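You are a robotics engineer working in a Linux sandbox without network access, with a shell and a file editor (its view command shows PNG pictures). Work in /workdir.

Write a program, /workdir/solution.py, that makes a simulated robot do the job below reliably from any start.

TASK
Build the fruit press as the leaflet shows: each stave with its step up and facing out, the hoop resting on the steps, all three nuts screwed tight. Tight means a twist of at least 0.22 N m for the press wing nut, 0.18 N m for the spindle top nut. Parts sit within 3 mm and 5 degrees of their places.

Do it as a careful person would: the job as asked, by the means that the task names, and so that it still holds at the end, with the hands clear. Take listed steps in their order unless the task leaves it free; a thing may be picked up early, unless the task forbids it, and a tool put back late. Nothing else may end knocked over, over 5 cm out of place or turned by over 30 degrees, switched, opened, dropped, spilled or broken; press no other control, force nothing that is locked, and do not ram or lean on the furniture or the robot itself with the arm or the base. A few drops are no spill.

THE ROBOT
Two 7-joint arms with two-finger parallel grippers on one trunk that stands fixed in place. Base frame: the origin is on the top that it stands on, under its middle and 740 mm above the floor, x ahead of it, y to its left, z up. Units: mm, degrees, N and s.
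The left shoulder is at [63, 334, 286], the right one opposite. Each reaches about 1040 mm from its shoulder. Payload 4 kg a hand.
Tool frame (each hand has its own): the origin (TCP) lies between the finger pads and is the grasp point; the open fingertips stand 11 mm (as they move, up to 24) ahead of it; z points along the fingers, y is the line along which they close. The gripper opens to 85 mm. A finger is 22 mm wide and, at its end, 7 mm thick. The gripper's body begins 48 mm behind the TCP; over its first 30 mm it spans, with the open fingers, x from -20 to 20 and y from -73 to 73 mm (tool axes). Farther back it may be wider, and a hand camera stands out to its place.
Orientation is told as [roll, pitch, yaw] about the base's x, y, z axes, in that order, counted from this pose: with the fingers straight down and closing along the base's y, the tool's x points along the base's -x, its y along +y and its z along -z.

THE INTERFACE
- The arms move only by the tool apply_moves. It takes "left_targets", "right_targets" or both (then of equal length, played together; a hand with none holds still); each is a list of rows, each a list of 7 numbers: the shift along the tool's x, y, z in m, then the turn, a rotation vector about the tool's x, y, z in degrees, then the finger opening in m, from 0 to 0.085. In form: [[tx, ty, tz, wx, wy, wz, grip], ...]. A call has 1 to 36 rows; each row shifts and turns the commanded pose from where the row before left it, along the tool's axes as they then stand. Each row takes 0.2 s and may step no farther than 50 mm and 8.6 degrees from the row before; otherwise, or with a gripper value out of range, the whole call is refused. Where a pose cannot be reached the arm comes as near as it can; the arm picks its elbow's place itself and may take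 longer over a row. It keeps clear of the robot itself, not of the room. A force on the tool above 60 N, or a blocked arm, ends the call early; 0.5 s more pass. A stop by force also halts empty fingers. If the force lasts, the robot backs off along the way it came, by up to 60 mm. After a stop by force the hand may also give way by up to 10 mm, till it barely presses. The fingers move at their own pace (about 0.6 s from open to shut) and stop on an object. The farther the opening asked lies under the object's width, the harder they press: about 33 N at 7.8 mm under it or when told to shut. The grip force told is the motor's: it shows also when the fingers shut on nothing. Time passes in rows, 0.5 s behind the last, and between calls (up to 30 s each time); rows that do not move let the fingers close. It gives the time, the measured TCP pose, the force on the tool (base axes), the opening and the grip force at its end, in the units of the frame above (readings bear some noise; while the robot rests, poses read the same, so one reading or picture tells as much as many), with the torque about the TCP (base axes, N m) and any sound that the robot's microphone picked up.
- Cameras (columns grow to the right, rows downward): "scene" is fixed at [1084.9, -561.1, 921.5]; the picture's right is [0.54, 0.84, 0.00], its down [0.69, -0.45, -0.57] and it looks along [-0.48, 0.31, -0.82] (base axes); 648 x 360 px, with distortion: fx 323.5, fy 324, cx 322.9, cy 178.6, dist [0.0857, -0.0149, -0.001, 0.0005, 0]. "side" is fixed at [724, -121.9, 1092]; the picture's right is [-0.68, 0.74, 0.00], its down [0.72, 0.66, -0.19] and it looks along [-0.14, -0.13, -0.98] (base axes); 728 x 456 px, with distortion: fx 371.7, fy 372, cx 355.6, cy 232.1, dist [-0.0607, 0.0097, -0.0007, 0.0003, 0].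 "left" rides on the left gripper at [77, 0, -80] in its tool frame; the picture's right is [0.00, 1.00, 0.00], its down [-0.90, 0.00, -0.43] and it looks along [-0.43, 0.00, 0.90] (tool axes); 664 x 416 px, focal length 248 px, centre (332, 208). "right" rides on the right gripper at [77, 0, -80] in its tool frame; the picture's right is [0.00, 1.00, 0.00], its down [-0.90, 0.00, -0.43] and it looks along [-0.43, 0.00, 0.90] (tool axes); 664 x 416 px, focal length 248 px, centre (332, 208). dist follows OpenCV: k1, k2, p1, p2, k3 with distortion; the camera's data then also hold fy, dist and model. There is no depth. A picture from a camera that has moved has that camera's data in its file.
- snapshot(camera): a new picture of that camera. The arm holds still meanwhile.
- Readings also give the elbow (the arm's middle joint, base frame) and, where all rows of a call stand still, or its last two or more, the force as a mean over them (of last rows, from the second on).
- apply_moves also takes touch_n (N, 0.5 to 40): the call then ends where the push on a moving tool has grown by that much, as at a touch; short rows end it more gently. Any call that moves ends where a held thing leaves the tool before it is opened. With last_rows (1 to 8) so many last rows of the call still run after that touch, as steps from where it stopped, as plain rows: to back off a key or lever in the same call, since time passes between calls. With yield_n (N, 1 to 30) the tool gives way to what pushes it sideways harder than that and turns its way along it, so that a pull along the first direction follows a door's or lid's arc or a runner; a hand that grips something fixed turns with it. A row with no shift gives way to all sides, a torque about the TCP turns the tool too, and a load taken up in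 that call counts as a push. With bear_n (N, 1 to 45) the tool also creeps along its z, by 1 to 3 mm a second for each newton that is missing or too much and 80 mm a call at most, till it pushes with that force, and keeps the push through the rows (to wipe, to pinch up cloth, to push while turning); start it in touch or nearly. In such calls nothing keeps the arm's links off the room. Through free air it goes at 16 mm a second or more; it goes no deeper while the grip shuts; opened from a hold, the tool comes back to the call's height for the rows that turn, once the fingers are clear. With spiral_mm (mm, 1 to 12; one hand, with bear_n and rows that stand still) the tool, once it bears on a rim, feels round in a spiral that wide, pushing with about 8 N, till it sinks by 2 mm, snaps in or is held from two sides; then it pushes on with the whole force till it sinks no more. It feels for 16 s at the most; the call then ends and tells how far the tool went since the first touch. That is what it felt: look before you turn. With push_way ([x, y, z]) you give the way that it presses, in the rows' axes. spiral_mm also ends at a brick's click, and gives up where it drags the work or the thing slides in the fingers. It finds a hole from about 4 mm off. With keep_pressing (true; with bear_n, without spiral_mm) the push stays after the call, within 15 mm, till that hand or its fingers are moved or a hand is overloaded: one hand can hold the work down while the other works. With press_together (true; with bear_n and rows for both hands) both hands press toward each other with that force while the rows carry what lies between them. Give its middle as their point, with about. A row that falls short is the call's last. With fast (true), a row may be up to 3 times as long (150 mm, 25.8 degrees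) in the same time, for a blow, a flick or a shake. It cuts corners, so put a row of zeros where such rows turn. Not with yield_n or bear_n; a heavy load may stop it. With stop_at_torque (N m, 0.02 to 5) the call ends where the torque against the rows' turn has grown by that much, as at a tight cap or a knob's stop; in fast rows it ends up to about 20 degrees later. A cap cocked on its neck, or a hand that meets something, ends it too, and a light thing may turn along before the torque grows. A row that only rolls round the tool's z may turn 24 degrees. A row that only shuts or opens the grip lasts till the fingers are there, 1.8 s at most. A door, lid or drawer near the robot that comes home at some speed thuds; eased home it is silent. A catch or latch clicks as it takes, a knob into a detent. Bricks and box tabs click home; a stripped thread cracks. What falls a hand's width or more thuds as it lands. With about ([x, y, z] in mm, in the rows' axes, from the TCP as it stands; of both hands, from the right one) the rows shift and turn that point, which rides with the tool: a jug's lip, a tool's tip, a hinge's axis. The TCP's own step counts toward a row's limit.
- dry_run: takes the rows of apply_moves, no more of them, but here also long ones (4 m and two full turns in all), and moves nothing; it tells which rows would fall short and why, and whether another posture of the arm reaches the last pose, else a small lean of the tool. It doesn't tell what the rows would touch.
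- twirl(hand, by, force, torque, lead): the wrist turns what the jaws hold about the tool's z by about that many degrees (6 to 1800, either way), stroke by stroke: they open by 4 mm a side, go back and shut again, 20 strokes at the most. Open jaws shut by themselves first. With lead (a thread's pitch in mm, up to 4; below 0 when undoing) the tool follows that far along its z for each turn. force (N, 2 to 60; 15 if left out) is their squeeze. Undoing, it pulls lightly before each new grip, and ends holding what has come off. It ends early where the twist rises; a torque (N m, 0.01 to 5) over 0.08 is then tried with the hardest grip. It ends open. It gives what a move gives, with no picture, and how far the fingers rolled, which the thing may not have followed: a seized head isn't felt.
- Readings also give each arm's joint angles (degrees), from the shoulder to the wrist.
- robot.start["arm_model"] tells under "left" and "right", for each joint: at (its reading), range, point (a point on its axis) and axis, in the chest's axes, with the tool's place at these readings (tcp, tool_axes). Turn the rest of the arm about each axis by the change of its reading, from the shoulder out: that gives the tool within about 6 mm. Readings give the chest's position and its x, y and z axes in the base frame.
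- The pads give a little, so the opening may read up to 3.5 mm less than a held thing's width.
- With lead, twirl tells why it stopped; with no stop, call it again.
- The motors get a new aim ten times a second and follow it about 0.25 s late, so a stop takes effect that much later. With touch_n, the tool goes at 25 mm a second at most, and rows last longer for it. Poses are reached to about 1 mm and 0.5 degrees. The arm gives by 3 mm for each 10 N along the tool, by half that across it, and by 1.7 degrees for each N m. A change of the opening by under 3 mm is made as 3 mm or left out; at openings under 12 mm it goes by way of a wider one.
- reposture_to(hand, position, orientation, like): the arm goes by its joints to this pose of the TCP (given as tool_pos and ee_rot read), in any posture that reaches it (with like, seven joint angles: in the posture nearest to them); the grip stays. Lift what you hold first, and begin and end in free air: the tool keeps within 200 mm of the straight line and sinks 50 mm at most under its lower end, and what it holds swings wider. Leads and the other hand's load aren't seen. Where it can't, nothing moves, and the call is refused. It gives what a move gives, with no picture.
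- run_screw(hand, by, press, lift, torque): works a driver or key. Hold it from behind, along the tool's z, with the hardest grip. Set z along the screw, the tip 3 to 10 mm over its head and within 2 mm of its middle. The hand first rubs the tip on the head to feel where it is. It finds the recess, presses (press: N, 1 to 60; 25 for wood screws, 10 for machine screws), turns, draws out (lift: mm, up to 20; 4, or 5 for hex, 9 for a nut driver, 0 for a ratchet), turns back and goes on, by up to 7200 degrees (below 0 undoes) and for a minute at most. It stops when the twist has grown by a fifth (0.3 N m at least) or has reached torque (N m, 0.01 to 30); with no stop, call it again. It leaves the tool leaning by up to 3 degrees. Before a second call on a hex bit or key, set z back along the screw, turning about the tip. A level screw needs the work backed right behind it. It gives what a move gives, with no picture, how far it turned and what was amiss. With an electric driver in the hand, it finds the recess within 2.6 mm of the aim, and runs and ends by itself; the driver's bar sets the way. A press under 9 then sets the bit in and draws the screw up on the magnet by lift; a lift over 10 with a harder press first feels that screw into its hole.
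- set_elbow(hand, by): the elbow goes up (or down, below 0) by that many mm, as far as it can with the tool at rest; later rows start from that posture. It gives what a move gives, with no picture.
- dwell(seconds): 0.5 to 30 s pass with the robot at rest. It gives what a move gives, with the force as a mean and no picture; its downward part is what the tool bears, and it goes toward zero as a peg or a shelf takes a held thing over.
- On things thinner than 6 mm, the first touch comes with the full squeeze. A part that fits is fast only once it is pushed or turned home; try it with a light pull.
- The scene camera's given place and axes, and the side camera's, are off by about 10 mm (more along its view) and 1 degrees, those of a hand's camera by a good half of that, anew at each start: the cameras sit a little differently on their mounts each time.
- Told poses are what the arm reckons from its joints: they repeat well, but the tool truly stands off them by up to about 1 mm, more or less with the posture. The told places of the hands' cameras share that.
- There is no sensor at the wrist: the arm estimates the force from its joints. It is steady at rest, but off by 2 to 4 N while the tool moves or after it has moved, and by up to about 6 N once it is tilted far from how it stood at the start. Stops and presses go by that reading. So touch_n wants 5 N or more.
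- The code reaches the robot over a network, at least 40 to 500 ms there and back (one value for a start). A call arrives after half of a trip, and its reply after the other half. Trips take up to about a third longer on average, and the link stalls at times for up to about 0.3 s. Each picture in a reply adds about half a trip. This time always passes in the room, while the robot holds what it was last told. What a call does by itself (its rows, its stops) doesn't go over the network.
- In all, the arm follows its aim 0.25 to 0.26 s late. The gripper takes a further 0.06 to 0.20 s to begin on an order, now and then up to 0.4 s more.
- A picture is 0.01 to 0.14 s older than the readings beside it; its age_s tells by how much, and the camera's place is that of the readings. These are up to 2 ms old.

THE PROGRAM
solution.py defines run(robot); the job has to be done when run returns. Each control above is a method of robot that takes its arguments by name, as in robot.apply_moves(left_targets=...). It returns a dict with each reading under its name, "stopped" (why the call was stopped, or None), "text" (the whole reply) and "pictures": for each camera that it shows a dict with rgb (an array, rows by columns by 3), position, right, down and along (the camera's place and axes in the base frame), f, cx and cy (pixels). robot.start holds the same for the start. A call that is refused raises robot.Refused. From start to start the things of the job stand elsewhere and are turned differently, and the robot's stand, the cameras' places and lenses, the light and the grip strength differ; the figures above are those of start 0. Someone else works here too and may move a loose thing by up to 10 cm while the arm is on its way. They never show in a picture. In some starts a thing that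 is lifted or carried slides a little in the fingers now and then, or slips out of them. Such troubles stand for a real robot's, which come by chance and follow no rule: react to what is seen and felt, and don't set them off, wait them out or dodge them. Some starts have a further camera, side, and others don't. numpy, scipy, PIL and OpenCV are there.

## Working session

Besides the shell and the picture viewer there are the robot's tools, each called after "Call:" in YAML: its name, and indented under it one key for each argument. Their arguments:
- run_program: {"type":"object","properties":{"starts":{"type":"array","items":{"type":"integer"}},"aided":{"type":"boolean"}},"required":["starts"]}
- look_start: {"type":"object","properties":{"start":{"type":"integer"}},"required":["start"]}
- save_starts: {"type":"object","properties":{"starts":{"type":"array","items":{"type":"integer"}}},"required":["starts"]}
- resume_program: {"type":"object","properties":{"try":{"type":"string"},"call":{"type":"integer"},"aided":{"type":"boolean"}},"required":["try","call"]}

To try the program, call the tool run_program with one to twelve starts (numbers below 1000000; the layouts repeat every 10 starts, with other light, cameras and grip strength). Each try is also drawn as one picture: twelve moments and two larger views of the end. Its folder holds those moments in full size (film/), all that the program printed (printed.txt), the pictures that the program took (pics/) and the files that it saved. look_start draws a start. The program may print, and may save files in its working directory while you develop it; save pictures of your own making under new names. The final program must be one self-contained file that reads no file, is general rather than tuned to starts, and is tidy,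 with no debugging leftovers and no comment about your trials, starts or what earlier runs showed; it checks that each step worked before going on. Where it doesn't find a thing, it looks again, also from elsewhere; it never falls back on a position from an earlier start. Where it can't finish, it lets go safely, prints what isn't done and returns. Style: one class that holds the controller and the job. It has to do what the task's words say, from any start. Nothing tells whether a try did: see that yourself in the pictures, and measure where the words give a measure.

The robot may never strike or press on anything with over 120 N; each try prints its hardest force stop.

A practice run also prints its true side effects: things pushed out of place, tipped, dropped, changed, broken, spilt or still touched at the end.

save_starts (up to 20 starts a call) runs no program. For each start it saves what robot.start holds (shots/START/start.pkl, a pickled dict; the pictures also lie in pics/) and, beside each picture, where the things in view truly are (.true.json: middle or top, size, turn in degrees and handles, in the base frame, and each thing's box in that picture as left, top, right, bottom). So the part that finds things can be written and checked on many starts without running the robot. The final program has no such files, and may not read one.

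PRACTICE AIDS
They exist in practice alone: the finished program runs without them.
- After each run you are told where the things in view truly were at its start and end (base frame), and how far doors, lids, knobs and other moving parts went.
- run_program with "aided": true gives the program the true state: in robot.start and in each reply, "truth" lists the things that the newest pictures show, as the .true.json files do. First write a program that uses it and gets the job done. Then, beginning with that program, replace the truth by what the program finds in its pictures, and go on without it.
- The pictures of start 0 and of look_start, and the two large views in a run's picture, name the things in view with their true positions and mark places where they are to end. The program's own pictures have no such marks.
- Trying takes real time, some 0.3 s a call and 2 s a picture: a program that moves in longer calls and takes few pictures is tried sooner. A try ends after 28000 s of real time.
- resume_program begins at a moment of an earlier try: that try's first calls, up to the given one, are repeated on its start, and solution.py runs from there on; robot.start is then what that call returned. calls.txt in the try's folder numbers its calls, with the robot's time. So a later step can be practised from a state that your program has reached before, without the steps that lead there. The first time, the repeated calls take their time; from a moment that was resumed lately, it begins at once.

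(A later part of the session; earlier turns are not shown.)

```bash
cd /workdir && cat lg.sh; ls runs | tr '\n' ' '; echo; for r in 024_start76 023_start66 023_start69; do echo == $r; awk '/==== hoop/{f=1} /==== plunger/{f=0} f' runs/$r/log.txt | grep -v "match\|snap" | head -32 | cut -c1-260; done
```

```text
#!/bin/bash
# lg.sh RUN START [sed range | word after ==== ] [width]
f=/workdir/runs/$(printf %03d $1)_start$2/log.txt; r="${3:-1,\$}"
if [[ "$r" =~ ^[a-z] ]]; then r="$(grep -n "==== $r" $f | head -1 | cut -d: -f1),\$"; fi
sed -n "${r}p" $f | sed -e 's/stopped in row \([0-9]*\).*got/touch row \1/' -e "s/{'[a-z]*_targets': //" -e 's/  */ /g' -e 's/\[ /[/g' -e 's/ \]/]/g' | cut -c1-${4:-200}
002_start0 003_start0 004_start0 005_start0 006_start0 007_start0 008_start0 009_start0 010_start0 011_start0 012_start0 013_start0 014_start0 015_start0 016_start0 017_start0 018_start0 019_start20 019_start21 019_start22 019_start23 019_start24 019_start25 019_start26 019_start27 019_start28 019_start29 020_start30 020_start31 020_start35 020_start39 021_start40 021_start41 021_start42 021_start43 021_start44 021_start45 021_start46 021_start47 021_start48 021_start49 022_start50 022_start51 022_start52 022_start53 022_start54 022_start55 022_start56 022_start57 022_start58 022_start59 023_start60 023_start61 023_start62 023_start63 023_start64 023_start65 023_start66 023_start67 023_start68 023_start69 024_start70 024_start71 024_start72 024_start73 024_start74 024_start75 024_start76 024_start77 024_start78 024_start79 
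== 024_start76
==== hoop: call 204, t482.4, real 1026 s, cpu 116 s, 224 MB
#205 t486.1 l peek.travel 10 at [578.7 188.5 144.2] [ -8.4  19.5 117.2] F [-0.2 -1.4  0.8] Tz -0.14 gap 24.1 0.1 J [  9  30   0 104 -21  29  69]
#206 t487.5 l travel.set_fingers 1 at [578.2 188.2 144.3] [ -8.4  19.4 117.1] F [-0.2 -0.8  0.5] Tz -0.16 gap 85.1 0.0 J [  9  30   0 104 -21  29  69]
#208 t491.1 l peek.travel 10 at [570.8 229.3 121.6] [  37.7   15.9 -167.9] F [-0.3 -1.3  0.4] Tz 0.09 gap 85.1 0.0 J [-21  38 -16 112 -64  31  60]
      recognise hoop 0.81 n488 by [0.1, -0.7, -0.9] [-0.0, 0.0, 0.0]
EXAMINED hoop True [616.2, 156.9, 8.0] rpy [-0.0, 0.0, 0.0]
PLAN hoop left final True score 3.4 w4 grip [53.5, 0.0, 33.9] rpy [0.0, 0.0, -90.0] tilt 0->0 to [369.6, 130.5, 125.0] rpy [0.0, 0.0, -157.7] 4.5s
#210 t497.8 l travel.set_fingers 1 at [570.6 230.2 121.2] [  37.6   16.  -168. ] F [ 1.3 -0.3  0.4] Tz -0.11 gap 17.8 0.1 J [-21  38 -16 112 -64  31  60]
#211 t502.0 l approach.travel 16 at [669.4 157.8  95.9] [ -0.2   0.  -90.1] F [0.2 0.1 1.5] Tz -0.04 gap 17.8 0.0 J [ 34  60  47  59 -41  75 -84]
      approach hoop 0.71 n712 by [-0.1, 0.1, -0.8] [0.0, -0.0, 0.0]
      refit hoop 0.57 n260 by [-0.1, 0.4, -0.1] [0.3, -0.4, -0.0]
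#213 t505.5 l fetch.grasp 3 10 at [668.6 157.1  41.6] [  0.2   0.2 -90.2] F [-0.8  0.4  0.5] Tz 0.01 gap 17.8 0.0 J [ 35  64  46  62 -44  69 -82]
#214 t506.9 l squeeze.set_fingers 1 at [668.9 157.2  42.3] [  0.2   0.2 -90.3] F [-0.7  0.7  0.8] Tz -0.03 gap 3.7 30.5 J [ 35  64  46  62 -44  69 -82]
#215 t508.1 l advance.fetch 2 at [669.1 157.   72.3] [  0.4   0.3 -90.2] F [-0.2 -0.3 -3.4] Tz -0.23 gap 3.7 30.7 J [ 35  62  47  61 -42  72 -83]
      check_hold hoop 0.43 n186 by [0.2, -0.7, -0.8] [-0.1, -0.4, 0.3]
      slid? 0.51 in tool [-0.9, -0.3, 1.3] [-0.2, -0.5, 0.2]
      slid? 0.50 in tool [-1.1, -0.6, 1.8] [0.6, -1.0, -0.4]
#217 t511.5 l fit_in.travel 28 at [626.  150.2 291.8] [   0.5    0.5 -109.6] F [ 0.9 -0.6 -0.5] Tz 0.07 gap 0.0 27.6 J [ 36  45  48  50 -31  94 -71] 
      >> ['heard: thud', 'stopped in row 9 (left hand): the held thing left the tool; the commanded pose is now the measured one']
Setback with the hoop: the hand was stopped on its way (stopped in row 9 (left hand): the held thing left the tool; the commanded pose is now the measured one).
#218 t512.9 l let_go.set_fingers 1 at [625.9 150.3 291.8] [   0.5    0.5 -109.6] F [ 0.1  0.5 -0.1] Tz 0.03 gap 18.1 0.1 J [ 36  45  48  50 -31  94 -71] 
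      >> ['heard: thud, thud']
#219 t514.1 l let_go.rise 2 at [625.9 150.  321.7] [   0.5    0.6 -109.6] F [ 0.6  0.2 -1.6] Tz -0.03 gap 18.1 0.0 J [ 34  45  47  44 -31  99 -73]
#220 t516.2 l peek.travel 5 at [600.2 129.  147.2] [ -18.8    7.1 -126.5] F [-0.2  1.2 -0.7] Tz -0.02 gap 18.1 0.0 J [ 40  62  45  45 -25  97 -64]
#221 t517.9 l travel.set_fingers 1 at [599.9 128.9 146.2] [ -18.8    7.  -126.5] F [ 0.7  0.9 -0.2] Tz 0.02 gap 85.1 0.0 J [ 40  62  45  46 -25  97 -64]
#223 t524.1 l travel.swing_to at [552.1  83.5 180.1] [ 12.6  38.5 -85.8] F [-1.   0.  -1.1] Tz -0.25 gap 85.1 0.0 J [  45   52    1   62   33   89 -142]
#224 t525.3 l peek.travel 2 at [553.4  84.4 121.5] [ 13.2  38.5 -85.3] F [-0.8  1.3 -1.4] Tz -0.22 gap 85.1 0.1 J [  45   56    1   64   34   83 -147]
      recognise hoop 0.02 n562 by [-0.5, -0.2, -0.1] [1.0, -0.8, 0.0]
EXAMINED hoop False None
#226 t530.6 l overview.withdraw 8 at [531.6 105.9 401.1] [ 13.1  38.2 -85.5] F [ 0.5  0.6 -1.2] Tz -0.13 gap 85.1 0.0 J [  46   41    3   43   36  113 -124]
#227 t533.5 l overview.travel 10 at [302.  -68.2 382.2] [  -0.3   26.1 -165.1] F [-1.7  0.6  0. ] Tz 0.21 gap 85.1 0.1 J [ 61  20 -22  75  33  90 -98]
#229 t539.2 l overview.travel 22 at [355.  -24.3 384.6] [ 0.  25.9 45.2] F [ 1.2 -1.  -0.4] Tz -0.23 gap 85.1 0.2 J [ 21  23 -20  71 -18  90  96]
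== 023_start66
==== hoop: call 196, t403.0, real 768 s, cpu 82 s, 223 MB
#197 t406.1 l peek.travel 10 at [585.1 182.7 148.6] [ -7.3  15.4 117.9] F [-2.1  1.4  0.8] Tz 0.39 gap 24.0 0.0 J [  4  32 -12  98   0  35  49]
#198 t407.2 l travel.set_fingers 1 at [584.4 182.5 148. ] [ -7.3  15.3 117.9] F [-1.8  1.   0.7] Tz 0.34 gap 85.2 0.0 J [  4  32 -12  98   0  35  49]
#200 t411.1 l peek.travel 14 at [578.3 210.1 137.9] [  28.6   -3.  -139.7] F [-1.6  1.1  0.4] Tz 0.34 gap 85.2 0.0 J [ -2  32  -3 106 -44  32  -5]
      recognise hoop 0.76 n488 by [-0.8, -0.1, -0.5] [-0.1, 0.2, -0.0]
EXAMINED hoop True [616.3, 158.0, 8.0] rpy [-0.0, 0.0, -0.0]
PLAN hoop left final True score 1.3 w4 grip [53.5, 0.0, 43.4] rpy [0.0, 0.0, -90.0] tilt 0->0 to [368.7, 131.0, 118.0] rpy [0.0, 0.0, 161.7] 3.6s
#202 t416.6 l travel.set_fingers 1 at [578.7 209.6 138.1] [  28.6   -2.9 -139.9] F [-1.4  1.3  0.3] Tz 0.25 gap 18.0 0.0 J [ -2  32  -3 106 -44  33  -5]
#203 t418.8 l approach.travel 8 at [668.5 157.7 106.2] [ -0.2   0.2 -89.8] F [-0.3  2.9  1.9] Tz 0.24 gap 18.0 0.1 J [ 31  58  38  58 -32  74 -88]
      approach hoop 0.67 n721 by [-0.1, 0.3, -0.4] [-0.1, -0.2, 0.0]
      refit hoop 0.59 n261 by [-0.1, 0.3, -0.1] [0.2, -0.1, -0.0]
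#205 t421.8 l fetch.grasp 4 10 at [668.3 158.   51.3] [ -0.2   0.  -90. ] F [0.1 0.  1.5] Tz 0.37 gap 18.0 0.1 J [ 31  61  36  61 -34  67 -87]
#206 t423.2 l squeeze.set_fingers 1 at [668.  158.2  52.2] [  0.3   0.2 -90. ] F [0.  0.  1.1] Tz 0.24 gap 3.6 25.6 J [ 31  61  36  62 -34  66 -86]
#207 t424.1 l advance.fetch 2 at [667.9 158.3  81.7] [  0.4   0.2 -90. ] F [-0.9  1.3 -0.1] Tz 0.04 gap 4.0 26.0 J [ 31  58  37  61 -33  69 -87]
      check_hold hoop 0.29 n196 by [1.0, 0.2, -1.2] [0.0, -0.7, -0.1]
      slid? 0.34 in tool [-1.0, 0.1, 6.2] [-0.3, 0.0, 0.0]
      slid? 0.37 in tool [-0.9, 0.5, 5.4] [-0.9, 0.1, 0.1]
#209 t427.3 l fit_in.travel 33 at [615.1 156.2 309.5] [   0.1    0.1 -119.7] F [0.2 0.6 0.7] Tz 0.37 gap 0.0 23.1 J [ 31  41  35  50 -22  94 -65] 
      >> ['heard: thud, thud', 'stopped in row 10 (left hand): the held thing left the tool; the commanded pose is now the measured one']
Setback with the hoop: the hand was stopped on its way (stopped in row 10 (left hand): the held thing left the tool; the commanded pose is now the measured one).
#210 t428.3 l let_go.set_fingers 1 at [615.2 156.3 309.7] [   0.1    0.1 -119.7] F [0.3 0.6 0.5] Tz 0.36 gap 18.0 0.0 J [ 31  41  35  50 -22  94 -65]
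#211 t429.2 l let_go.rise 2 at [615.3 156.  339.3] [   0.1    0.1 -119.7] F [0.8 2.3 2.3] Tz 0.14 gap 18.0 0.1 J [ 30  41  35  44 -22  99 -66]
#212 t431.2 l peek.travel 5 at [592.9 142.9 145.8] [ -18.8    7.1 -126.4] F [-0.5  1.7  2. ] Tz 0.15 gap 18.0 0.2 J [ 37  58  34  50 -15  93 -67]
#213 t432.6 l travel.set_fingers 1 at [592.3 143.2 145.6] [ -18.9    7.  -126.3] F [-1.1  1.2  1.8] Tz 0.22 gap 85.2 0.0 J [ 37  58  34  50 -15  93 -67]
#215 t434.8 l peek.travel 6 at [531.1  87.9 107.4] [ -36.2   36.3 -162. ] F [-2.2  3.   2.8] Tz -0.07 gap 85.2 0.2 J [ 71  64  45  72   7  72 -74]
      recognise hoop 0.07 n547 by [-0.6, -0.3, 0.6] [0.8, 1.8, 0.0]
EXAMINED hoop False None
#217 t440.4 l overview.withdraw 8 at [529.8  87.5 399.2] [ -36.2   36.3 -162.1] F [-0.8  2.8  3.1] Tz 0.0 gap 85.2 0.1 J [ 67  47  49  47  16 104 -54]
#218 t442.4 l overview.travel 7 at [300.1 -67.1 383.2] [   0.    25.5 -164.9] F [-0.2  1.9  1.3] Tz 0.17 gap 85.2 0.1 J [104  21  43  77  11  82 -79]
#220 t447.1 l overview.travel 20 at [353.5 -25.2 383. ] [-0.2 25.8 44.8] F [0.5 0.7 1.7] Tz 0.23 gap 85.2 0.0 J [ 45  21  17  72 -31  95 106]
#222 t451.0 l overview.travel 15 at [569.4  97.7 377.6] [ -0.1  45.6 155. ] F [-0.5  2.5  1.4] Tz 0.02 gap 85.2 0.0 J [ 55   6  34 105 -14  24  13]
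#224 t453.7 l overview.travel 9 at [477.9 406.8 383.3] [ -0.4  25.8 104.7] F [-1.7  1.9  0.2] Tz 0.31 gap 85.2 0.1 J [ -7  18  31  79 -33  95 112]
== 023_start69
==== hoop: call 233, t536.5, real 885 s, cpu 97 s, 244 MB
#234 t542.5 l peek.travel 22 at [633.8 699.6 144.4] [ -7.3  15.4 177.4] F [ 1.6  1.8 -0.4] Tz -0.06 gap 24.0 0.0 J [-23  48  22  68 -26  51  52]
#235 t544.1 l travel.set_fingers 1 at [633.8 699.5 144.2] [ -7.3  15.4 177.4] F [ 1.7  1.8 -0.1] Tz -0.06 gap 85.1 0.1 J [-23  48  22  68 -26  51  52]
#237 t547.6 l peek.travel 7 at [595.6 754.6 117.5] [  37.7   15.6 -138.1] F [0.2 3.2 0.5] Tz -0.23 gap 85.1 0.1 J [-51  58  10  61 -54  69  44]
      recognise hoop 0.07 n529 by [0.3, -0.3, 1.0] [-1.8, 0.4, 0.2]
EXAMINED hoop False None
#239 t558.8 l peek.travel 36 at [ 302.5 -175.6  178.8] [18.8  6.9 96.3] F [-0.9  1.5  3.5] Tz 0.15 gap 85.1 0.0 J [ 40  46 -28  71   0  69  25]
#240 t559.8 l peek.travel 1 at [ 302.2 -175.5  146.5] [18.8  7.1 96.2] F [1.1 1.1 1.5] Tz 0.07 gap 85.1 0.0 J [ 39  48 -28  74   0  64  26]
#242 t563.8 l peek.travel 13 at [ 258.2 -197.8  154.2] [ 0.3 -2.6 -0.3] F [ 0.7  2.5 -0.6] Tz 0.11 gap 85.1 0.0 J [ 51  48 -40  74  33  70  87]
      recognise hoop 0.10 n553 by [-2.4, -0.5, -0.8] [0.8, 0.9, -0.2]
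EXAMINED hoop False None
#244 t570.8 l peek.travel 14 at [628.9 214.2 155.8] [ 4.1 12.4 91.1] F [0.2 1.8 2.3] Tz -0.01 gap 85.1 0.1 J [ -8  49 -27  66   7  70  76]
#246 t574.1 l peek.travel 9 at [616.5 269.9 127.6] [ 37.7  15.7 161.6] F [-0.4  0.   2. ] Tz 0.25 gap 85.1 0.0 J [-28  53 -26  77 -22  62  46]
      recognise hoop 0.44 n527 by [-1.5, -1.0, -1.9] [-1.0, -7.2, 0.1]
EXAMINED hoop True [614.8, 182.4, 8.0] rpy [0.0, -0.0, -0.0]
PLAN hoop left final True score 1.3 w4 grip [53.5, 0.0, 43.4] rpy [0.0, 0.0, -90.0] tilt 0->0 to [367.1, 129.6, 118.0] rpy [0.0, 0.0, 164.5] 3.5s
#248 t579.9 l travel.set_fingers 1 at [617.2 270.2 127.8] [ 37.6  15.7 161.5] F [-0.5  0.2  1.6] Tz 0.14 gap 18.4 0.0 J [-28  53 -25  77 -22  62  46]
#249 t584.7 l approach.travel 16 at [668.9 182.2 107. ] [  0.1  -0.1 -90. ] F [1.4 3.  1.9] Tz 0.13 gap 18.4 0.0 J [ 24  54  24  60 -20  69 -92]
      approach hoop 0.49 n712 by [-0.7, -0.3, -1.1] [-1.9, 2.4, 0.0]
      refit hoop 0.41 n259 by [1.2, 1.7, -0.1] [1.1, -0.9, 0.0]
#251 t588.2 l fetch.grasp 3 10 at [670.1 184.9  53.1] [ -1.3  -0.9 -90. ] F [0.  3.8 2.6] Tz 0.23 gap 18.4 0.0 J [ 22  59  22  61 -22  65 -90]
#252 t589.5 l squeeze.set_fingers 1 at [670.2 184.8  53.4] [ -1.2  -0.9 -90.1] F [0.7 3.9 2.1] Tz 0.12 gap 4.0 28.0 J [ 22  58  22  61 -22  65 -90]
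#253 t590.7 l advance.fetch 2 at [670.3 185.   82.9] [ -1.3  -0.9 -90. ] F [ 2.2  2.7 -0.7] Tz 0.06 gap 4.5 28.1 J [ 22  56  23  60 -21  68 -91]
      check_hold hoop 0.07 n196 by [-0.2, -0.5, 0.6] [-0.0, 0.2, 0.2]
      slid? 0.17 in tool [-0.4, 0.3, 20.1] [-0.2, 0.0, 0.1]
      slid? 0.17 in tool [-0.5, 0.2, 20.7] [-0.2, -0.1, 0.2]
#255 t595.5 l fit_in.travel 33 at [509.9 166.7 302. ] [   0.2   -0.8 -178.3] F [ 1.2  1.2 -0.2] Tz 0.06 gap 0.0 22.4 J [ 23  24   6  76  -3  80 -19] 
      >> ['heard: thud', 'stopped in row 18 (left hand): the held thing left the tool; the commanded pose is now the measured one']
Setback with the hoop: the hand was stopped on its way (stopped in row 18 (left hand): the held thing left the tool; the commanded pose is now the measured one).
#256 t596.7 l let_go.set_fingers 1 at [510.2 166.5 302. ] [   0.2   -0.8 -178.3] F [1.9 1.5 0. ] Tz 0.02 gap 17.9 0.1 J [ 23  24   6  76  -3  80 -19]
#257 t597.8 l let_go.rise 2 at [509.3 166.6 332.5] [   0.2   -0.8 -178.3] F [ 2.   2.  -0.4] Tz -0.06 gap 17.9 0.2 J [ 23  24   6  72  -3  85 -19]
#258 t599.9 l peek.travel 5 at [511.4 220.  154.6] [   0.1   -2.2 -179.9] F [0.8 3.1 1.5] Tz 0.15 gap 17.9 0.0 J [ 16  31   5  94  -4  57 -10]
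```

```bash
cd /workdir && cat src/a_geometry.py | head -150; cat t65.py
```

```text
"""Builds the fruit press: ring, staves, hoop, plunger, beam, wing nuts, turning bar, top nut.

Units are mm, degrees and N. Poses are 4 x 4 matrices in the robot's base frame.
"""
from itertools import product
from types import SimpleNamespace as Record

import cv2
import numpy as np
from scipy import ndimage
from scipy.optimize import linear_sum_assignment
from scipy.spatial import ConvexHull
from scipy.spatial.transform import Rotation

X, Y, Z = np.eye(3)


# ---------------------------------------------------------------- poses

def unit(v):
    v = np.asarray(v, float)
    return v / np.maximum(np.linalg.norm(v, axis=-1, keepdims=True), 1e-12)


def shift(x=0.0, y=0.0, z=0.0):
    T = np.eye(4)
    T[:3, 3] = x, y, z
    return T


def turn(axis, angle=1.0):
    """Turn by the rotation vector axis * angle."""
    T = np.eye(4)
    T[:3, :3] = cv2.Rodrigues(np.radians(np.asarray(axis, float) * angle))[0]
    return T


def frame(origin, z, x):
    """Pose at origin with this z axis, and its x axis as near to x as can be."""
    T = shift(*origin)
    z = unit(z)
    y = unit(np.cross(z, x))
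    T[:3, :3] = np.stack([np.cross(y, z), y, z], axis=1)
    return T


def inverse(T):
    return np.linalg.inv(T)


def place(T, points):
    return np.asarray(points, float) @ T[:3, :3].T + T[:3, 3]


def place_balls(poses, balls):
    """The balls (rows of centre and radius) as they lie at each of these poses."""
    centres = balls[:, :3] @ poses[:, :3, :3].transpose(0, 2, 1) + poses[:, None, :3, 3]
    return np.dstack([centres, np.broadcast_to(balls[:, 3], centres.shape[:2])])


def about(point, T):
    """The turn T, made about a point."""
    return shift(*point) @ T @ shift(*-np.asarray(point, float))


def rotation_vector(R):
    return Rotation.from_matrix(R[:3, :3]).as_rotvec(degrees=True)


def heading(angle):
    return np.array([np.cos(np.radians(angle)), np.sin(np.radians(angle)), 0.0])


def bearing(v):
    return float(np.degrees(np.arctan2(v[1], v[0])))


def angle_between(a, b):
    return float(np.degrees(np.arccos(np.clip(unit(a) @ unit(b), -1, 1))))


def distance(a, b):
    return float(np.linalg.norm(np.asarray(a, float) - b))


def swing(a, b):
    """The rotation vector that takes direction a to b."""
    return unit(np.cross(a, b)) * angle_between(a, b)


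def lifted(T, height):
    return shift(z=height) @ T


def blend(A, B, stride=40.0, angle=8.0, long_way=False):
    """Poses after A up to B: z leans over the short way, while the pose rolls about it."""
    lean = swing(A[:3, 2], B[:3, 2])
    roll = bearing((turn(lean) @ A)[:3, :3].T @ B[:3, 0])
    if long_way:
        roll -= np.copysign(360, roll)
    count = int(max(distance(A[:3, 3], B[:3, 3]) / stride, np.hypot(np.linalg.norm(lean), roll) / angle)) + 1
    shares = np.arange(1, count + 1)[:, None] / count
    leans, rolls = (Rotation.from_rotvec(shares * v, degrees=True).as_matrix() for v in (lean, roll * Z))
    poses = np.tile(np.eye(4), (count, 1, 1))
    poses[:, :3, :3] = leans @ A[:3, :3] @ rolls
    poses[:, :3, 3] = A[:3, 3] + shares * (B[:3, 3] - A[:3, 3])
    return poses


def through(start, poses, **steps):
    """The way from start through these poses, in small steps."""
    return np.concatenate([blend(A, B, **steps) for A, B in zip([start, *poses], poses)])


def apart(A, B):
    """Distance and angle between two poses."""
    return distance(A[:3, 3], B[:3, 3]), float(np.linalg.norm(rotation_vector(inverse(A) @ B)))


def both_ways(*values):
    return sorted({*values, *(-v for v in values)})


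def spun(step, end=360):
    return [turn(Z, a) for a in range(0, end, step)]


def attitudes(step, rolls):
    """Turns that point z every way, with each of these rolls about it."""
    return [turn(Z, slew) @ turn(X, lean) @ roll for lean in range(0, 181, step) for roll in rolls
            for slew in np.linspace(0, 360, max(1, round(360 * np.sin(np.radians(lean)) / step)), endpoint=False)]


def grid(radius, step, heights=(0,)):
    ticks = np.arange(-(radius // step), radius // step + 1) * step
    return np.array([p for p in product(ticks, ticks, heights) if np.hypot(*p[:2]) <= radius], float)


def outside(outline, points):
    """How far the points lie outside the convex hull of the outline's points, seen from above."""
    sides = ConvexHull(outline[:, :2]).equations
    return (points[..., :2] @ sides[:, :2].T + sides[:, 2]).max(axis=-1)


# ---------------------------------------------------------------- shapes
#
# A shape holds what a camera can see of a thing and what a hand can bump into:
#   edges   rows of point, direction and the normals of the two faces that meet there
#   cones   rows of two axis points and two radii, whose outlines depend on the view
#   solids  convex pieces, each an array of corner points
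import re,glob
for run in (21,22,23,24):
  for d in sorted(glob.glob(f'runs/{run:03d}_start*')):
    cur=None; out=[]; k=0
    L=open(d+'/log.txt').read().split('\n'); t0=None
    for i,l in enumerate(L):
        if l.startswith('PLAN'):
            cur=' '.join(l.split()[1:3]).replace(' right','').replace(' left',''); pl=l
        if 'advance.fetch' in l: k+=1; z0=re.findall(r'at \[(.*?)\]',l)[0].split()
        if 'held thing left' in l and l.startswith('      >>') and 'run_down' not in L[i-1] and 'travel' in L[i-1]:
            w=L[i-1].split(); print(d[5:],k,cur,w[3],'rows',w[4],re.findall(r'row \d+',l),'from',z0,'at',re.findall(r'at \[(.*?)\]',L[i-1])[0].split(),'thud' in l)
```

```bash
cd /workdir && python t65.py; echo; for d in runs/02[1-4]_start*; do echo $d $(grep -c "held thing left" $d/log.txt) $(awk '/==== hoop/{f=1} /==== plunger/{f=0} f' $d/log.txt | grep -E "^PLAN|fit_in.travel" | head -2 | cut -c1-150 | sed -e 's/  */ /g' -e 's/F \[.*//' -e 's/score.*grip//' -e 's/tilt.*//'); done
```

```text
021_start40 16 wing nut set_down.travel rows 22 ['row 21'] from ['460.1', '-340.1', '59.4'] at ['464.1', '35.2', '117.5'] True
021_start40 18 wing nut set_down.travel rows 22 ['row 4'] from ['174.2', '-397.6', '63.3'] at ['177.2', '-379.2', '128.8'] False
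021_start41 1 ring fit_in.travel rows 3 ['row 3'] from ['850.6', '-204.4', '67.1'] at ['811.6', '-210.7', '147.8'] False
021_start41 21 wing nut set_down.travel rows 29 ['row 28'] from ['350.7', '-384.4', '61.6'] at ['439.5', '31.8', '133.'] True
021_start42 16 wing nut set_down.travel rows 16 ['row 3'] from ['141.6', '-266.4', '69.1'] at ['147.7', '-259.3', '113.9'] False
021_start48 13 plunger travel.swing_to rows at [] from ['977.9', '-358.4', '124.5'] at ['964.2', '-332.9', '130.8'] False
021_start49 12 stave fit_in.travel rows 13 ['row 9'] from ['258.9', '-105.7', '121.'] at ['360.8', '39.6', '269.3'] True
022_start51 13 plunger set_down.travel rows 20 ['row 20'] from ['923.', '-269.4', '127.7'] at ['476.2', '57.6', '136.7'] True
022_start54 11 stave fit_in.travel rows 36 ['row 10'] from ['316.1', '-188.5', '130.6'] at ['351.8', '-190.6', '278.2'] True
022_start55 24 top nut set_down.travel rows 13 ['row 8'] from ['225.', '-255.5', '65.4'] at ['314.2', '-69.6', '121.3'] False
022_start55 25 top nut set_down.travel rows 21 ['row 10'] from ['303.9', '-117.5', '80.2'] at ['340.1', '-47.1', '126.9'] False
022_start56 13 hoop fit_in.travel rows 10 ['row 10'] from ['233.6', '81.7', '109.3'] at ['319.1', '153.', '261.6'] False
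022_start56 18 wing nut set_down.travel rows 17 ['row 4'] from ['288.3', '-8.2', '59.9'] at ['287.', '-14.', '119.9'] False
022_start58 1 ring travel.swing_to rows at [] from ['893.', '-203.7', '66.6'] at ['859.8', '-191.8', '127.9'] False
022_start58 21 wing nut set_down.travel rows 36 ['row 14'] from ['411.', '-186.7', '66.1'] at ['381.3', '-183.', '134.9'] False
022_start59 12 hoop fit_in.travel rows 33 ['row 4'] from ['669.3', '182.5', '83.2'] at ['669.', '182.1', '223.9'] False
022_start59 24 top nut set_down.travel rows 9 ['row 5'] from ['149.1', '-216.', '68.7'] at ['292.8', '-135.', '66.7'] False
023_start64 22 wing nut fit_in.travel rows 15 ['row 6'] from ['444.5', '50.9', '59.3'] at ['445.2', '50.2', '235.4'] True
023_start66 12 hoop fit_in.travel rows 33 ['row 10'] from ['667.9', '158.3', '81.7'] at ['615.1', '156.2', '309.5'] True
023_start66 12 hoop travel.set_fingers rows 1 ['row 1'] from ['667.9', '158.3', '81.7'] at ['151.3', '643.9', '149.9'] False
023_start68 14 hoop fit_in.travel rows 15 ['row 3'] from ['726.7', '-289.1', '84.7'] at ['726.6', '-288.6', '176.8'] False
023_start69 12 hoop fit_in.travel rows 33 ['row 18'] from ['670.3', '185.', '82.9'] at ['509.9', '166.7', '302.'] True
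024_start72 4 stave fit_in.travel rows 23 ['row 13'] from ['364.7', '-237.2', '128.7'] at ['436.3', '-204.5', '321.4'] True
024_start72 22 wing nut set_down.travel rows 32 ['row 10'] from ['460.5', '47.2', '55.3'] at ['408.9', '-10.8', '119.7'] False
024_start72 27 bar fit_in.travel rows 36 ['row 9'] from ['465.7', '49.5', '56.5'] at ['467.5', '49.3', '373.5'] True
024_start72 30 top nut set_down.travel rows 34 ['row 32'] from ['440.', '58.7', '57.2'] at ['460.2', '54.1', '151.3'] True
024_start76 12 hoop fit_in.travel rows 28 ['row 9'] from ['669.1', '157.', '72.3'] at ['626.', '150.2', '291.8'] True

runs/021_start40 3 PLAN hoop right final True [53.5, 0.0, 43.4] rpy [0.0, 0.0, 90.0] #217 t450.0 r fit_in.travel 15 at [ 524.1 -130.5 259.8] [ 0.6 0.9 -143.9]
runs/021_start41 2 PLAN hoop right final True [53.5, 0.0, 43.4] rpy [0.0, 0.0, 90.0] #254 t520.5 r fit_in.travel 16 at [ 529.5 -122.1 258.1] [ 0.1 0.6 -146.9]
runs/021_start42 3 PLAN hoop right final True [53.5, 0.0, 43.4] rpy [0.0, 0.0, 90.0] #224 t477.4 r fit_in.travel 14 at [ 539.7 -143.1 254. ] [ 0. 0.3 -155. ]
runs/021_start43 0 PLAN hoop right final True [53.5, 0.0, 43.4] rpy [0.0, 0.0, 90.0] #240 t526.5 r fit_in.travel 16 at [ 529.2 -112.9 255.2] [ 0.1 0.7 -151.1]
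runs/021_start44 1 PLAN hoop right final True [53.5, 0.0, 43.4] rpy [0.0, 0.0, 90.0] #206 t473.8 r fit_in.travel 19 at [ 522.2 -122.7 254.7] [ -0.4 0.2 -149.6]
runs/021_start45 1 PLAN hoop right final True [53.5, 0.0, 43.4] rpy [0.0, 0.0, 90.0] #222 t523.1 r fit_in.travel 21 at [ 525.7 -123.3 263.4] [ 0.2 -0.6 -150.4]
runs/021_start46 0
runs/021_start47 0 PLAN hoop right final True [53.5, 0.0, 43.4] rpy [0.0, 0.0, 90.0] #239 t446.4 r fit_in.travel 15 at [ 533.4 -131.7 257.8] [ 0.7 0.1 -159.5]
runs/021_start48 1 PLAN hoop right final True [53.5, 0.0, 43.4] rpy [0.0, 0.0, 90.0] #220 t426.5 r fit_in.travel 15 at [ 524.1 -119.9 255.2] [ 0. 0.1 -150.7]
runs/021_start49 2
runs/022_start50 1 PLAN hoop right final True [53.5, 0.0, 43.4] rpy [0.0, 0.0, 90.0] #227 t554.9 r fit_in.travel 15 at [ 526.5 -131.4 261.1] [ 1.2 0.9 -144.5]
runs/022_start51 2 PLAN hoop right final True [53.5, 0.0, 43.4] rpy [0.0, 0.0, 90.0] #242 t510.8 r fit_in.travel 16 at [ 530.1 -122.9 260. ] [ -0.1 0.2 -146.9]
runs/022_start52 2 PLAN hoop right final True [53.5, 0.0, 43.4] rpy [0.0, 0.0, 90.0] #244 t503.0 r fit_in.travel 14 at [ 538.8 -143. 259.6] [ 0.4 1.1 -154.6]
runs/022_start53 0 PLAN hoop right final True [53.5, 0.0, 43.4] rpy [0.0, 0.0, 90.0] #219 t431.7 r fit_in.travel 16 at [ 529.3 -111.3 261.2] [ 0.7 -0.6 -150.4]
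runs/022_start54 2 PLAN hoop right final True [53.5, 0.0, 43.4] rpy [0.0, 0.0, 90.0] #260 t516.4 r fit_in.travel 18 at [ 522.6 -107.8 260.7] [ 1.1 -0.8 -155.1]
runs/022_start55 4 PLAN hoop right final True [53.5, 0.0, 43.4] rpy [0.0, 0.0, 90.0] #216 t478.2 r fit_in.travel 22 at [ 524.2 -125.1 259.7] [ 0.2 0.6 -149. ]
runs/022_start56 3 PLAN hoop left final True [53.5, 0.0, 43.4] rpy [0.0, 0.0, -90.0] #270 t588.1 l fit_in.travel 33 at [319.1 147.4 257.7] [ 0. 0. 72.3]
runs/022_start57 0 PLAN hoop right final True [53.5, 0.0, 43.4] rpy [0.0, 0.0, 90.0] #325 t612.4 r fit_in.travel 15 at [ 532.9 -131.2 257.8] [ 0.1 1. -158.8]
runs/022_start58 2 PLAN hoop right final True [53.5, 0.0, 43.4] rpy [0.0, 0.0, 90.0] #249 t537.4 r fit_in.travel 15 at [ 523.5 -123.5 256.4] [ 0.1 -0.2 -149.9]
runs/022_start59 5 PLAN hoop left final True [53.5, 0.0, 43.4] rpy [0.0, 0.0, -90.0] #220 t507.9 l fit_in.travel 33 at [669. 182.1 223.9] [ 0.6 0.7 -90.1]
runs/023_start60 0 PLAN hoop right final True [53.5, 0.0, 43.4] rpy [0.0, 0.0, 90.0] #221 t480.8 r fit_in.travel 15 at [ 528.4 -130.1 266.4] [ 0.1 -0.6 -145.3]
runs/023_start61 0 PLAN hoop right final True [53.5, 0.0, 43.4] rpy [0.0, 0.0, 90.0] #287 t597.4 r fit_in.travel 16 at [ 526.8 -125.2 258.6] [ 0.5 0.1 -147.1]
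runs/023_start62 0 PLAN hoop right final True [53.5, 0.0, 43.4] rpy [0.0, 0.0, 90.0] #306 t538.6 r fit_in.travel 14 at [ 542.8 -139.5 261.2] [ 0.4 -0.4 -155.6]
runs/023_start63 1 PLAN hoop right final True [53.5, 0.0, 43.4] rpy [0.0, 0.0, 90.0] #246 t467.1 r fit_in.travel 16 at [ 528.6 -113.2 258.4] [ 0.2 0.4 -150.7]
runs/023_start64 3 PLAN hoop right final True [53.5, 0.0, 43.4] rpy [0.0, 0.0, 90.0] #238 t449.5 r fit_in.travel 19 at [ 525.5 -124.2 259.4] [ -0.2 0.1 -149.7]
runs/023_start65 3 PLAN hoop right final True [53.5, 0.0, 43.4] rpy [0.0, 0.0, 90.0] #330 t834.0 r fit_in.travel 22 at [ 524.5 -120.8 264.5] [ 0.2 -0.4 -150.1]
runs/023_start66 3 PLAN hoop left final True [53.5, 0.0, 43.4] rpy [0.0, 0.0, -90.0] #209 t427.3 l fit_in.travel 33 at [615.1 156.2 309.5] [ 0.1 0.1 -119.7]
runs/023_start67 0 PLAN hoop right final True [53.5, 0.0, 43.4] rpy [0.0, 0.0, 90.0] #308 t669.7 r fit_in.travel 15 at [ 529.8 -133.9 257.3] [ -0.1 0. -157.7]
runs/023_start68 3 PLAN hoop right final True [53.5, 0.0, 43.4] rpy [0.0, 0.0, 90.0] #565 t995.2 r fit_in.travel 15 at [ 726.6 -288.6 176.8] [ 0. 0.3 -150. ]
runs/023_start69 4 PLAN hoop left final True [53.5, 0.0, 43.4] rpy [0.0, 0.0, -90.0] #255 t595.5 l fit_in.travel 33 at [509.9 166.7 302. ] [ 0.2 -0.8 -178.3]
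runs/024_start70 1 PLAN hoop right final True [53.5, 0.0, 33.9] rpy [0.0, 0.0, -90.0] #226 t470.6 r fit_in.travel 36 at [ 609.9 -156.8 292.5] [ -0.1 -0.1 -72.6]
runs/024_start71 0 PLAN hoop right final True [53.5, 0.0, 33.9] rpy [0.0, 0.0, -90.0] #222 t517.5 r fit_in.travel 36 at [ 609.4 -144. 247.9] [ -0.5 0. -67.9]
runs/024_start72 9 PLAN hoop right final True [53.5, 0.0, 33.9] rpy [0.0, 0.0, -90.0] #248 t540.7 r fit_in.travel 36 at [ 617.3 -175.8 247.1] [ 0.1 0.1 -75.3]
runs/024_start73 0 PLAN hoop right final True [53.5, 0.0, 33.9] rpy [0.0, 0.0, -90.0] #209 t447.0 r fit_in.travel 36 at [ 610. -148.6 338.4] [ -0.1 0.3 -78.7]
runs/024_start74 0 PLAN hoop right final True [53.5, 0.0, 33.9] rpy [0.0, 0.0, -90.0] #215 t462.5 r fit_in.travel 14 at [ 599.5 -149.4 246.1] [ 0. 0. -70.]
runs/024_start75 2 PLAN hoop right final True [53.5, 0.0, 33.9] rpy [0.0, 0.0, -90.0] #217 t439.2 r fit_in.travel 5 at [ 602.3 -149.7 246.9] [ -0.5 0.1 -69.6]
runs/024_start76 2 PLAN hoop left final True [53.5, 0.0, 33.9] rpy [0.0, 0.0, -90.0] #217 t511.5 l fit_in.travel 28 at [626. 150.2 291.8] [ 0.5 0.5 -109.6]
runs/024_start77 1 PLAN hoop right final True [53.5, 0.0, 33.9] rpy [0.0, 0.0, -90.0] #240 t573.3 r fit_in.travel 36 at [ 603.9 -172.8 271.4] [ -0.5 0. -79.1]
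runs/024_start78 0 PLAN hoop right final True [53.5, 0.0, 33.9] rpy [0.0, 0.0, -90.0] #268 t635.9 r fit_in.travel 36 at [ 606.2 -160. 386.3] [ -0.2 -0.3 -86.1]
runs/024_start79 0
```

```bash
cd /workdir && cat src/b_parts.py; sed -n 150,331p src/a_geometry.py | grep -n "def \|\"\"\"" | head -60; cat t66.py fake.py /tmp/p1.py
```

```text
# ---------------------------------------------------------------- the shapes of the things
#
# Each part's frame has z up as it stands in the finished press, with the origin in its foot.
# The base's x runs from post to post and its spout points along -y.

MAT_TOP, BLOCK_TOP, RAIL_TOP, PAN_FLOOR = 8.0, 18.0, 20.0, 30.0
POST_X, POST_SHOULDER, POST_TOP = 82.0, 170.0, 203.0
RING_HEIGHT, SLOT_RADIUS = 17.0, 50.0
STAVE_HEIGHT, STAVE_STEP = 102.0, 88.0
HOOP_HEIGHT, BAR_HEIGHT = 26.0, 12.0
BEAM_HEIGHT, SQUARE_FOOT, SQUARE_TOP, SPINDLE_TOP = 16.0, 60.5, 71.0, 86.5
THREAD_PITCH = 1.25

# The ring's slots in the order of filling, those away from the spout first. A stave's step looks along its -y.
SLOTS = [turn(Z, angle + 90) @ shift(y=-SLOT_RADIUS) for angle in (18, 90, 162, 54, 126, 198, 270, 342, 234, 306)]
RACK_SLOTS = [shift(x, y, MAT_TOP) for x in range(-104, 105, 52) for y in (-35, 35)]
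RACK_REST = shift(0, 107, 53.6)


def base_shape():
    def oval(a, b):
        points = circle(1, 72)
        return points * (a, b) / (np.abs(points) ** 5).sum(axis=1, keepdims=True) ** 0.2

    outer, inner, top = oval(111.5, 82), oval(106.5, 77), 37.9
    edges = join(prism(outer, 22, top, step=5), rim(inner, top, hole=True, step=5)).edges
    at_spout = (np.abs(edges[:, 0, 0]) < 12) & (edges[:, 0, 1] < 0)
    walls = [[(*p, z) for p in (*outer[[i - 3, i]], *inner[[i - 3, i]]) for z in (0, top)] for i in range(0, 72, 3)]
    floor = [(*p, z) for p in inner[::3] for z in (0, PAN_FLOOR)]
    post = join(rod(7.9, 7.9, PAN_FLOOR, 167, ends=(1,)), rod(3.9, 3.9, 167, 199, ends=()),
                rod(3.9, 2, 199, POST_TOP, ends=()))
    return join(shape(edges[~at_spout], solids=[*walls, floor]), box(20, 22, 24, top - 2, y=-92.5),
                moved(post, shift(POST_X)), moved(post, shift(-POST_X)))


def ring_shape():
    slot = rim(rectangle(24, 12), RING_HEIGHT, hole=True)
    ear = join(box(37.3, 26, 0, 10, x=76.65), rim(circle(8.9, 20, POST_X), 10, hole=True))
    return join(tube(40, 63, 0, RING_HEIGHT), ear, moved(ear, turn(Z, 180)), *[moved(slot, T) for T in SLOTS])


def stave_shape():
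    plank, tongue, tip = rectangle(24, 12), rectangle(24, 6, y=3), rectangle(19.6, 1.6, y=3)
    s = join(polytope(tier(rectangle(21, 9), 0), tier(plank, 2.5), tier(plank, STAVE_STEP), step=2),
             polytope(tier(tongue, STAVE_STEP), tier(tongue, 98), tier(tip, STAVE_HEIGHT), step=2))
    seam = np.isclose(s.edges[:, 0, 2], STAVE_STEP) & (s.edges[:, 0, 1] > 0.1)
    return shape(s.edges[~seam], solids=s.solids)


def plunger_shape():
    return join(rod(39.4, 39.4, 0, 15.6), rod(12.3, 12.3, 15.6, 89, ends=()), rod(12.35, 12.35, 89, 92))


def beam_shape():
    holes = [rim(circle(4.5, 16, x), BEAM_HEIGHT, hole=True) for x in (POST_X, -POST_X)]
    spindle = join(rod(8.1, 8.1, -42.5, 0, ends=(-1,)), rod(13.2, 13.2, BEAM_HEIGHT, 24.2),
                   rod(8.1, 8.1, 24.2, 55.3, ends=()), rod(9.5, 9.5, 55.3, SQUARE_FOOT, step=2),
                   box(10, 10, SQUARE_FOOT, SQUARE_TOP, step=2), rod(3.1, 3.1, SQUARE_TOP, 82.5, ends=()),
                   rod(3.1, 1.5, 82.5, SPINDLE_TOP, ends=()))
    return join(box(195.5, 28, 0, BEAM_HEIGHT), *holes, spindle)


def bar_shape():
    arm = join(rod(3, 3, 14, 36, ends=()), rod(3.4, 6, 36, 39, ends=(-1,)), rod(6, 6, 39, 62, ends=()),
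               rod(6, 3.35, 62, 65, ends=(1,)))
    holes = [rim(rectangle(10.6, 10.6), z, face, hole=True, step=2) for z, face in ((BAR_HEIGHT, 1), (0, -1))]
    return join(box(26.8, 26.8, 0.6, BAR_HEIGHT - 0.6, step=2), *holes,
                *[moved(arm, shift(z=BAR_HEIGHT / 2) @ turn(Y, a)) for a in (90, -90)])


def bore(radius, height):
    return join(*[rim(circle(radius, 16), z, face, hole=True) for z, face in ((height, 1), (0, -1))])


def wing_nut_shape():
    outline = [(7.2, 3.3), (12.5, 4), (20.9, 15.3), (19.2, 20.8), (13.6, 21.7), (7.2, 11)]
    wing = moved(prism(outline, -1.85, 1.85, step=1.5), turn(X, 90))
    return join(rod(8.8, 8.8, 0, 11, step=1.5), bore(3.8, 11), wing, moved(wing, turn(Z, 180)))


def top_nut_shape():
    return join(rod(13.6, 13.6, 5.7, 15.4, step=1.5), rod(13.6, 12.7, 15.4, 16.3, ends=(1,), step=1.5),
                rod(9, 9, 0, 5.7, ends=(-1,), step=1.5), bore(4.2, 16.3))


def rack_shape():
    """The rack's frame lies on the table amid its ten slots."""
    rails = [box(248, 22, MAT_TOP, RAIL_TOP, y=y, step=6) for y in (35, -35)]
    pegs = [moved(rod(3.2, 3.2, MAT_TOP, 17, ends=(1,)), shift(x, -110)) for x in (110, -110)]
    rests = [box(12, 41, MAT_TOP, 58, x=x, y=107, step=6) for x in (58, -58)]
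    return join(box(270, 280, 0, MAT_TOP, y=-5, step=6), *rails, *pegs, *rests, box(24, 24, MAT_TOP, BLOCK_TOP, y=-110))


def leaflet_shape():
    """A board that leans back toward +y on a wedge."""
    board = moved(box(442, 3, 0, 306, y=1.5, step=8), turn(X, -30))
    return join(board, shape(solids=[np.vstack([board.solids[0], board.solids[0] * (1, 1, 0)])]))


def stand_shape(arms):
    """The robot's camera mast and the pedestals of its arms."""
    pedestals = [moved(rod(58, 74, 0, arm.points[1, 2] + 50), shift(*arm.points[0, :2])) for arm in arms]
    return bulk(join(rod(46, 46, 0, 52), rod(32, 32, 52, 210), rod(22, 22, 210, 1100), *pedestals))
3:def shape(edges=(), cones=(), solids=()):
8:def join(*shapes):
13:def moved(s, T):
20:def bulk(s):
21:    """The shape without anything to match in a picture."""
25:def cropped(s, centre, radius):
26:    """The shape with only those edges and outlines that lie near the centre."""
31:def corners(s, T=np.eye(4)):
35:def grounded(s, T, height=0.0):
36:    """The pose, raised or lowered till the shape's lowest point is at this height."""
40:def line(a, b, n1, n2, step):
46:def rectangle(width, depth, x=0.0, y=0.0):
50:def circle(radius, count=24, x=0.0, y=0.0):
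55:def rim(outline, z, face=1, hole=False, step=3.0):
56:    """Edges round an anticlockwise outline on a face that looks up (1) or down (-1)."""
64:def tier(outline, z):
68:def polytope(*tiers, step=3.0):
69:    """The convex hull of these sets of points, with its sharp edges."""
80:def prism(outline, z0, z1, step=3.0):
84:def box(width, depth, z0, z1, x=0.0, y=0.0, step=3.0):
88:def rod(r0, r1, z0, z1, ends=(1, -1), step=3.0):
89:    """A cylinder or cone on the z axis, with rims at the named ends (1 top, -1 foot)."""
97:def tube(inner, outer, z0, z1, step=3.0):
106:def hulls(s):
107:    """Face planes, bounding boxes and bounding spheres of a shape's solids."""
120:def hidden(s, T, eye, points):
121:    """Which points the shape at pose T hides from the eye."""
140:def gaps_to(s, T, balls, enough):
141:    """For each set of balls (rows of centre and radius), its distance to the shape at pose T."""
157:def visible_edges(s, T, eye, others=(), most=1500):
158:    """Points and directions, in the shape's frame, of the edges and outlines that the eye sees."""
import sys; sys.path.insert(0,'/workdir')
from fake import *
import fake, builtins, collections
def world(run,start,n,q):
    R=Fake(start%10); d=Seer(R); d.surveyed=True; part=d.restore(f'{run:03d}_start{start}',n)
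    for h in HANDS:
        R.q[h]=np.array(q[h],float) if h in q else rest_posture(R.arm[h])[0]; R.T[h]=arm_chain(R.arm[h],R.q[h][None])[0][0]
        R.r[h+'_finger_gap']=d.openings[h]
    d.readings=R.reply(); d.aims={h:d.tool(h) for h in HANDS}
    return R,d,part
def why(d,goal,then):
    arm,start,balls,posture=d.arm,d.aim,d.load_balls(),d.reading("joint angles")
    way=through(start,[goal],stride=14,angle=4); P=track(arm,posture,[*way,*through(goal,[goal,*then])])
    print(' leeway',leeway(arm,P).round().astype(int)); print(' armgap',d.arm_gaps(d.hand,P).round().astype(int)); print(' gaps',d.gaps(place_balls(way,balls)).round().astype(int)); print(' last',P[-1].round())
if __name__=='__main__':
  for run,start,n in ((24,72,323),(24,75,304)):
    R,d,part=world(run,start,n,{}); d.hand='left'
    m=d.plan(part); at=m.source@m.grip.pose; goal=within_reach(d.arm,lifted(at,55)[None],NEAREST,FARTHEST)[0]
    R.r['left_finger_gap']=m.grip.opening
    print(show(at),show(goal),np.linalg.norm(stretch(d.arm,np.array([at,goal,lifted(at,55)])),axis=1))
    q=elbow_up(d.arm,at[None])[0]; print('posture',q.round(),d.arm_gaps('left',q[None]))
    for h in (180,260,340,420):
        last,*back=[at,goal,d.raised(goal,h)]; P=track(d.arm,q,through(last,back)); print(h,show(back[-1]),P[-1].round(),'gaps',d.arm_gaps('left',P).round(),'leeway',leeway(d.arm,P).round())
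        R.q['left']=P[-1]; R.T['left']=back[-1]; d.readings=R.reply(); d.take_bearings(); why(d,goal,[at])
"""kinematics-only stand-in for the robot with perfect sight, to catch mistakes before a try"""
import sys, pickle, os, re, numpy as np
os.makedirs('/tmp/fake',exist_ok=True); os.chdir('/tmp/fake')
sys.path.insert(0,'/workdir'); import solution as S
from solution import *
class Fake:
    Refused=ValueError; width=20
    def __init__(s,n):
        s.start=pickle.load(open(f'/workdir/shots/{n}/start.pkl','rb')); s.r=dict(s.start)
        s.arm={h:S.make_arm(s.start,h) for h in S.HANDS}; s.q={h:np.array(s.start[h+'_joint angles']) for h in S.HANDS}
        s.T={h:S.arm_chain(s.arm[h],s.q[h][None])[0][0] for h in S.HANDS}; s.t=0
    def reply(s,text=''):
        r=dict(s.r); r['text']=text; r['clock']=round(s.t,1); r['stopped']=None
        for h in S.HANDS:
            T=S.arm_chain(s.arm[h],s.q[h][None])[0][0]; r[h+'_tool_pos']=T[:3,3].tolist(); r[h+'_joint angles']=s.q[h].tolist()
            r[h+'_ee_rot']=Rotation.from_matrix((T@S.DOWN)[:3,:3]).as_euler('xyz',degrees=True).tolist()
        return r
    def apply_moves(s,**k):
        for h in S.HANDS:
            rows=k.get(h+'_targets',[]); assert len(rows)<=36
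            for r in rows:
                assert np.linalg.norm(r[:3])<=.05 and (np.linalg.norm(r[3:6])<=8.6 or (abs(r[5])<=24 and np.abs(r[:5]).max()<1e-6)) and 0<=r[6]<=.085,r
                s.T[h]=s.T[h]@S.shift(*np.array(r[:3])*1000)@S.turn(r[3:6]); s.q[h]=S.follow(s.arm[h],s.q[h][None],s.T[h][None],3)[0]; on=r[6]*1000<s.width-3
                s.r[h+'_finger_gap']=s.width if on else r[6]*1000; s.r[h+'_finger_force']=33 if on else 0; s.t+=.2
                if S.leeway(s.arm[h],s.q[h][None])[0]<0: print('   !! leeway',s.q[h])
        s.t+=.7; return s.reply()
    def twirl(s,**k): return s.reply('rose to the torque asked for')
    def reposture_to(s,hand,position,orientation,like):
        s.T[hand]=S.shift(*position)@S.turn(S.Z,orientation[2])@S.turn(S.Y,orientation[1])@S.turn(S.X,orientation[0])@S.DOWN; s.q[hand]=S.follow(s.arm[hand],np.array([like]),s.T[hand][None],6)[0]; return s.reply()
    def snapshot(s,camera):
        P=dict(s.start['pictures'][camera])
        C=s.T[camera]@S.CAMERA; P.update(position=C[:3,3],right=C[:3,0],down=C[:3,1],along=C[:3,2],rgb=P['rgb']*0)
        return {'pictures':{camera:P},'text':'','stopped':None}
class Seer(Dev):
    def calibrate(s,views): s.place_all(s.fixtures)
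    def find_fixtures(s,views,*a): pass
    def find_parts(s,views,*a):
        if s.ring.pose is None: s.place_all([p for p in s.parts if not p.carrier])
    def place_all(s,things):
        for t in things:
            s.set_pose(t,s.world[t.name].pop(0)); t.leads=[t.pose]
    def grasp(s,at,grip): s.robot.width=grip.width; return super().grasp(at,grip)
    def set_fingers(s,o):
        r=super().set_fingers(o); return r
    def let_go(s,*a): super().let_go(*a); s.robot.width=0
    def land(s,b): s.slide(s.carry_to(lifted(s.base.pose@b,7))); return True
    def wedge_tight(s,nut): s.robot.width=27; return super().wedge_tight(nut)
    def screw(s,nut): super().screw(nut); s.robot.width=0
def fit(s,T,*a,**k): return Record(pose=T,share=.6,count=100)
def match(thing,s,point,*a): return Record(pose=thing.pose,share=.1,count=100)
def search(s,poses,*a): return Record(pose=poses[0],share=.1,count=100)
S.fit,S.match,S.search=fit,match,search; S.weighed=lambda p,r,*a: r
def parse(text):
    w={}
    for m in re.finditer(r'\n   ([a-z ]+) \[(.*?)\] rpy \[(.*?)\]',text):
        T=shift(*eval(m.group(2))); T[:3,:3]=Rotation.from_euler('xyz',eval(m.group(3)),degrees=True).as_matrix(); w.setdefault(m.group(1),[]).append(T)
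    return w
if __name__=='__main__':
    n=int(sys.argv[1]); d=Seer(Fake(n)); d.world=parse(open(f'/workdir/worlds/{n}.txt').read()); d.build()
import re
def sub(f,a,b):
    s=open('/workdir/src/'+f).read(); assert s.count(a)==1,(f,a,s.count(a)); open('/workdir/src/'+f,'w').write(s.replace(a,b))
def func(f,name,new,indent=''):
    s=open('/workdir/src/'+f).read()
    m=re.search(r'^'+indent+r'def '+name+r'\(.*?(?=\n\n+'+(indent+r'(?:def |# -|@)' if indent else r'\S')+r'|\Z)',s,re.S|re.M); assert m,name
    open('/workdir/src/'+f,'w').write(s[:m.start()]+new.strip('\n')+s[m.end():] + ('\n' if m.end()==len(s) else ''))
def meth(name,new): func('e_control.py',name,new,'    ')
```

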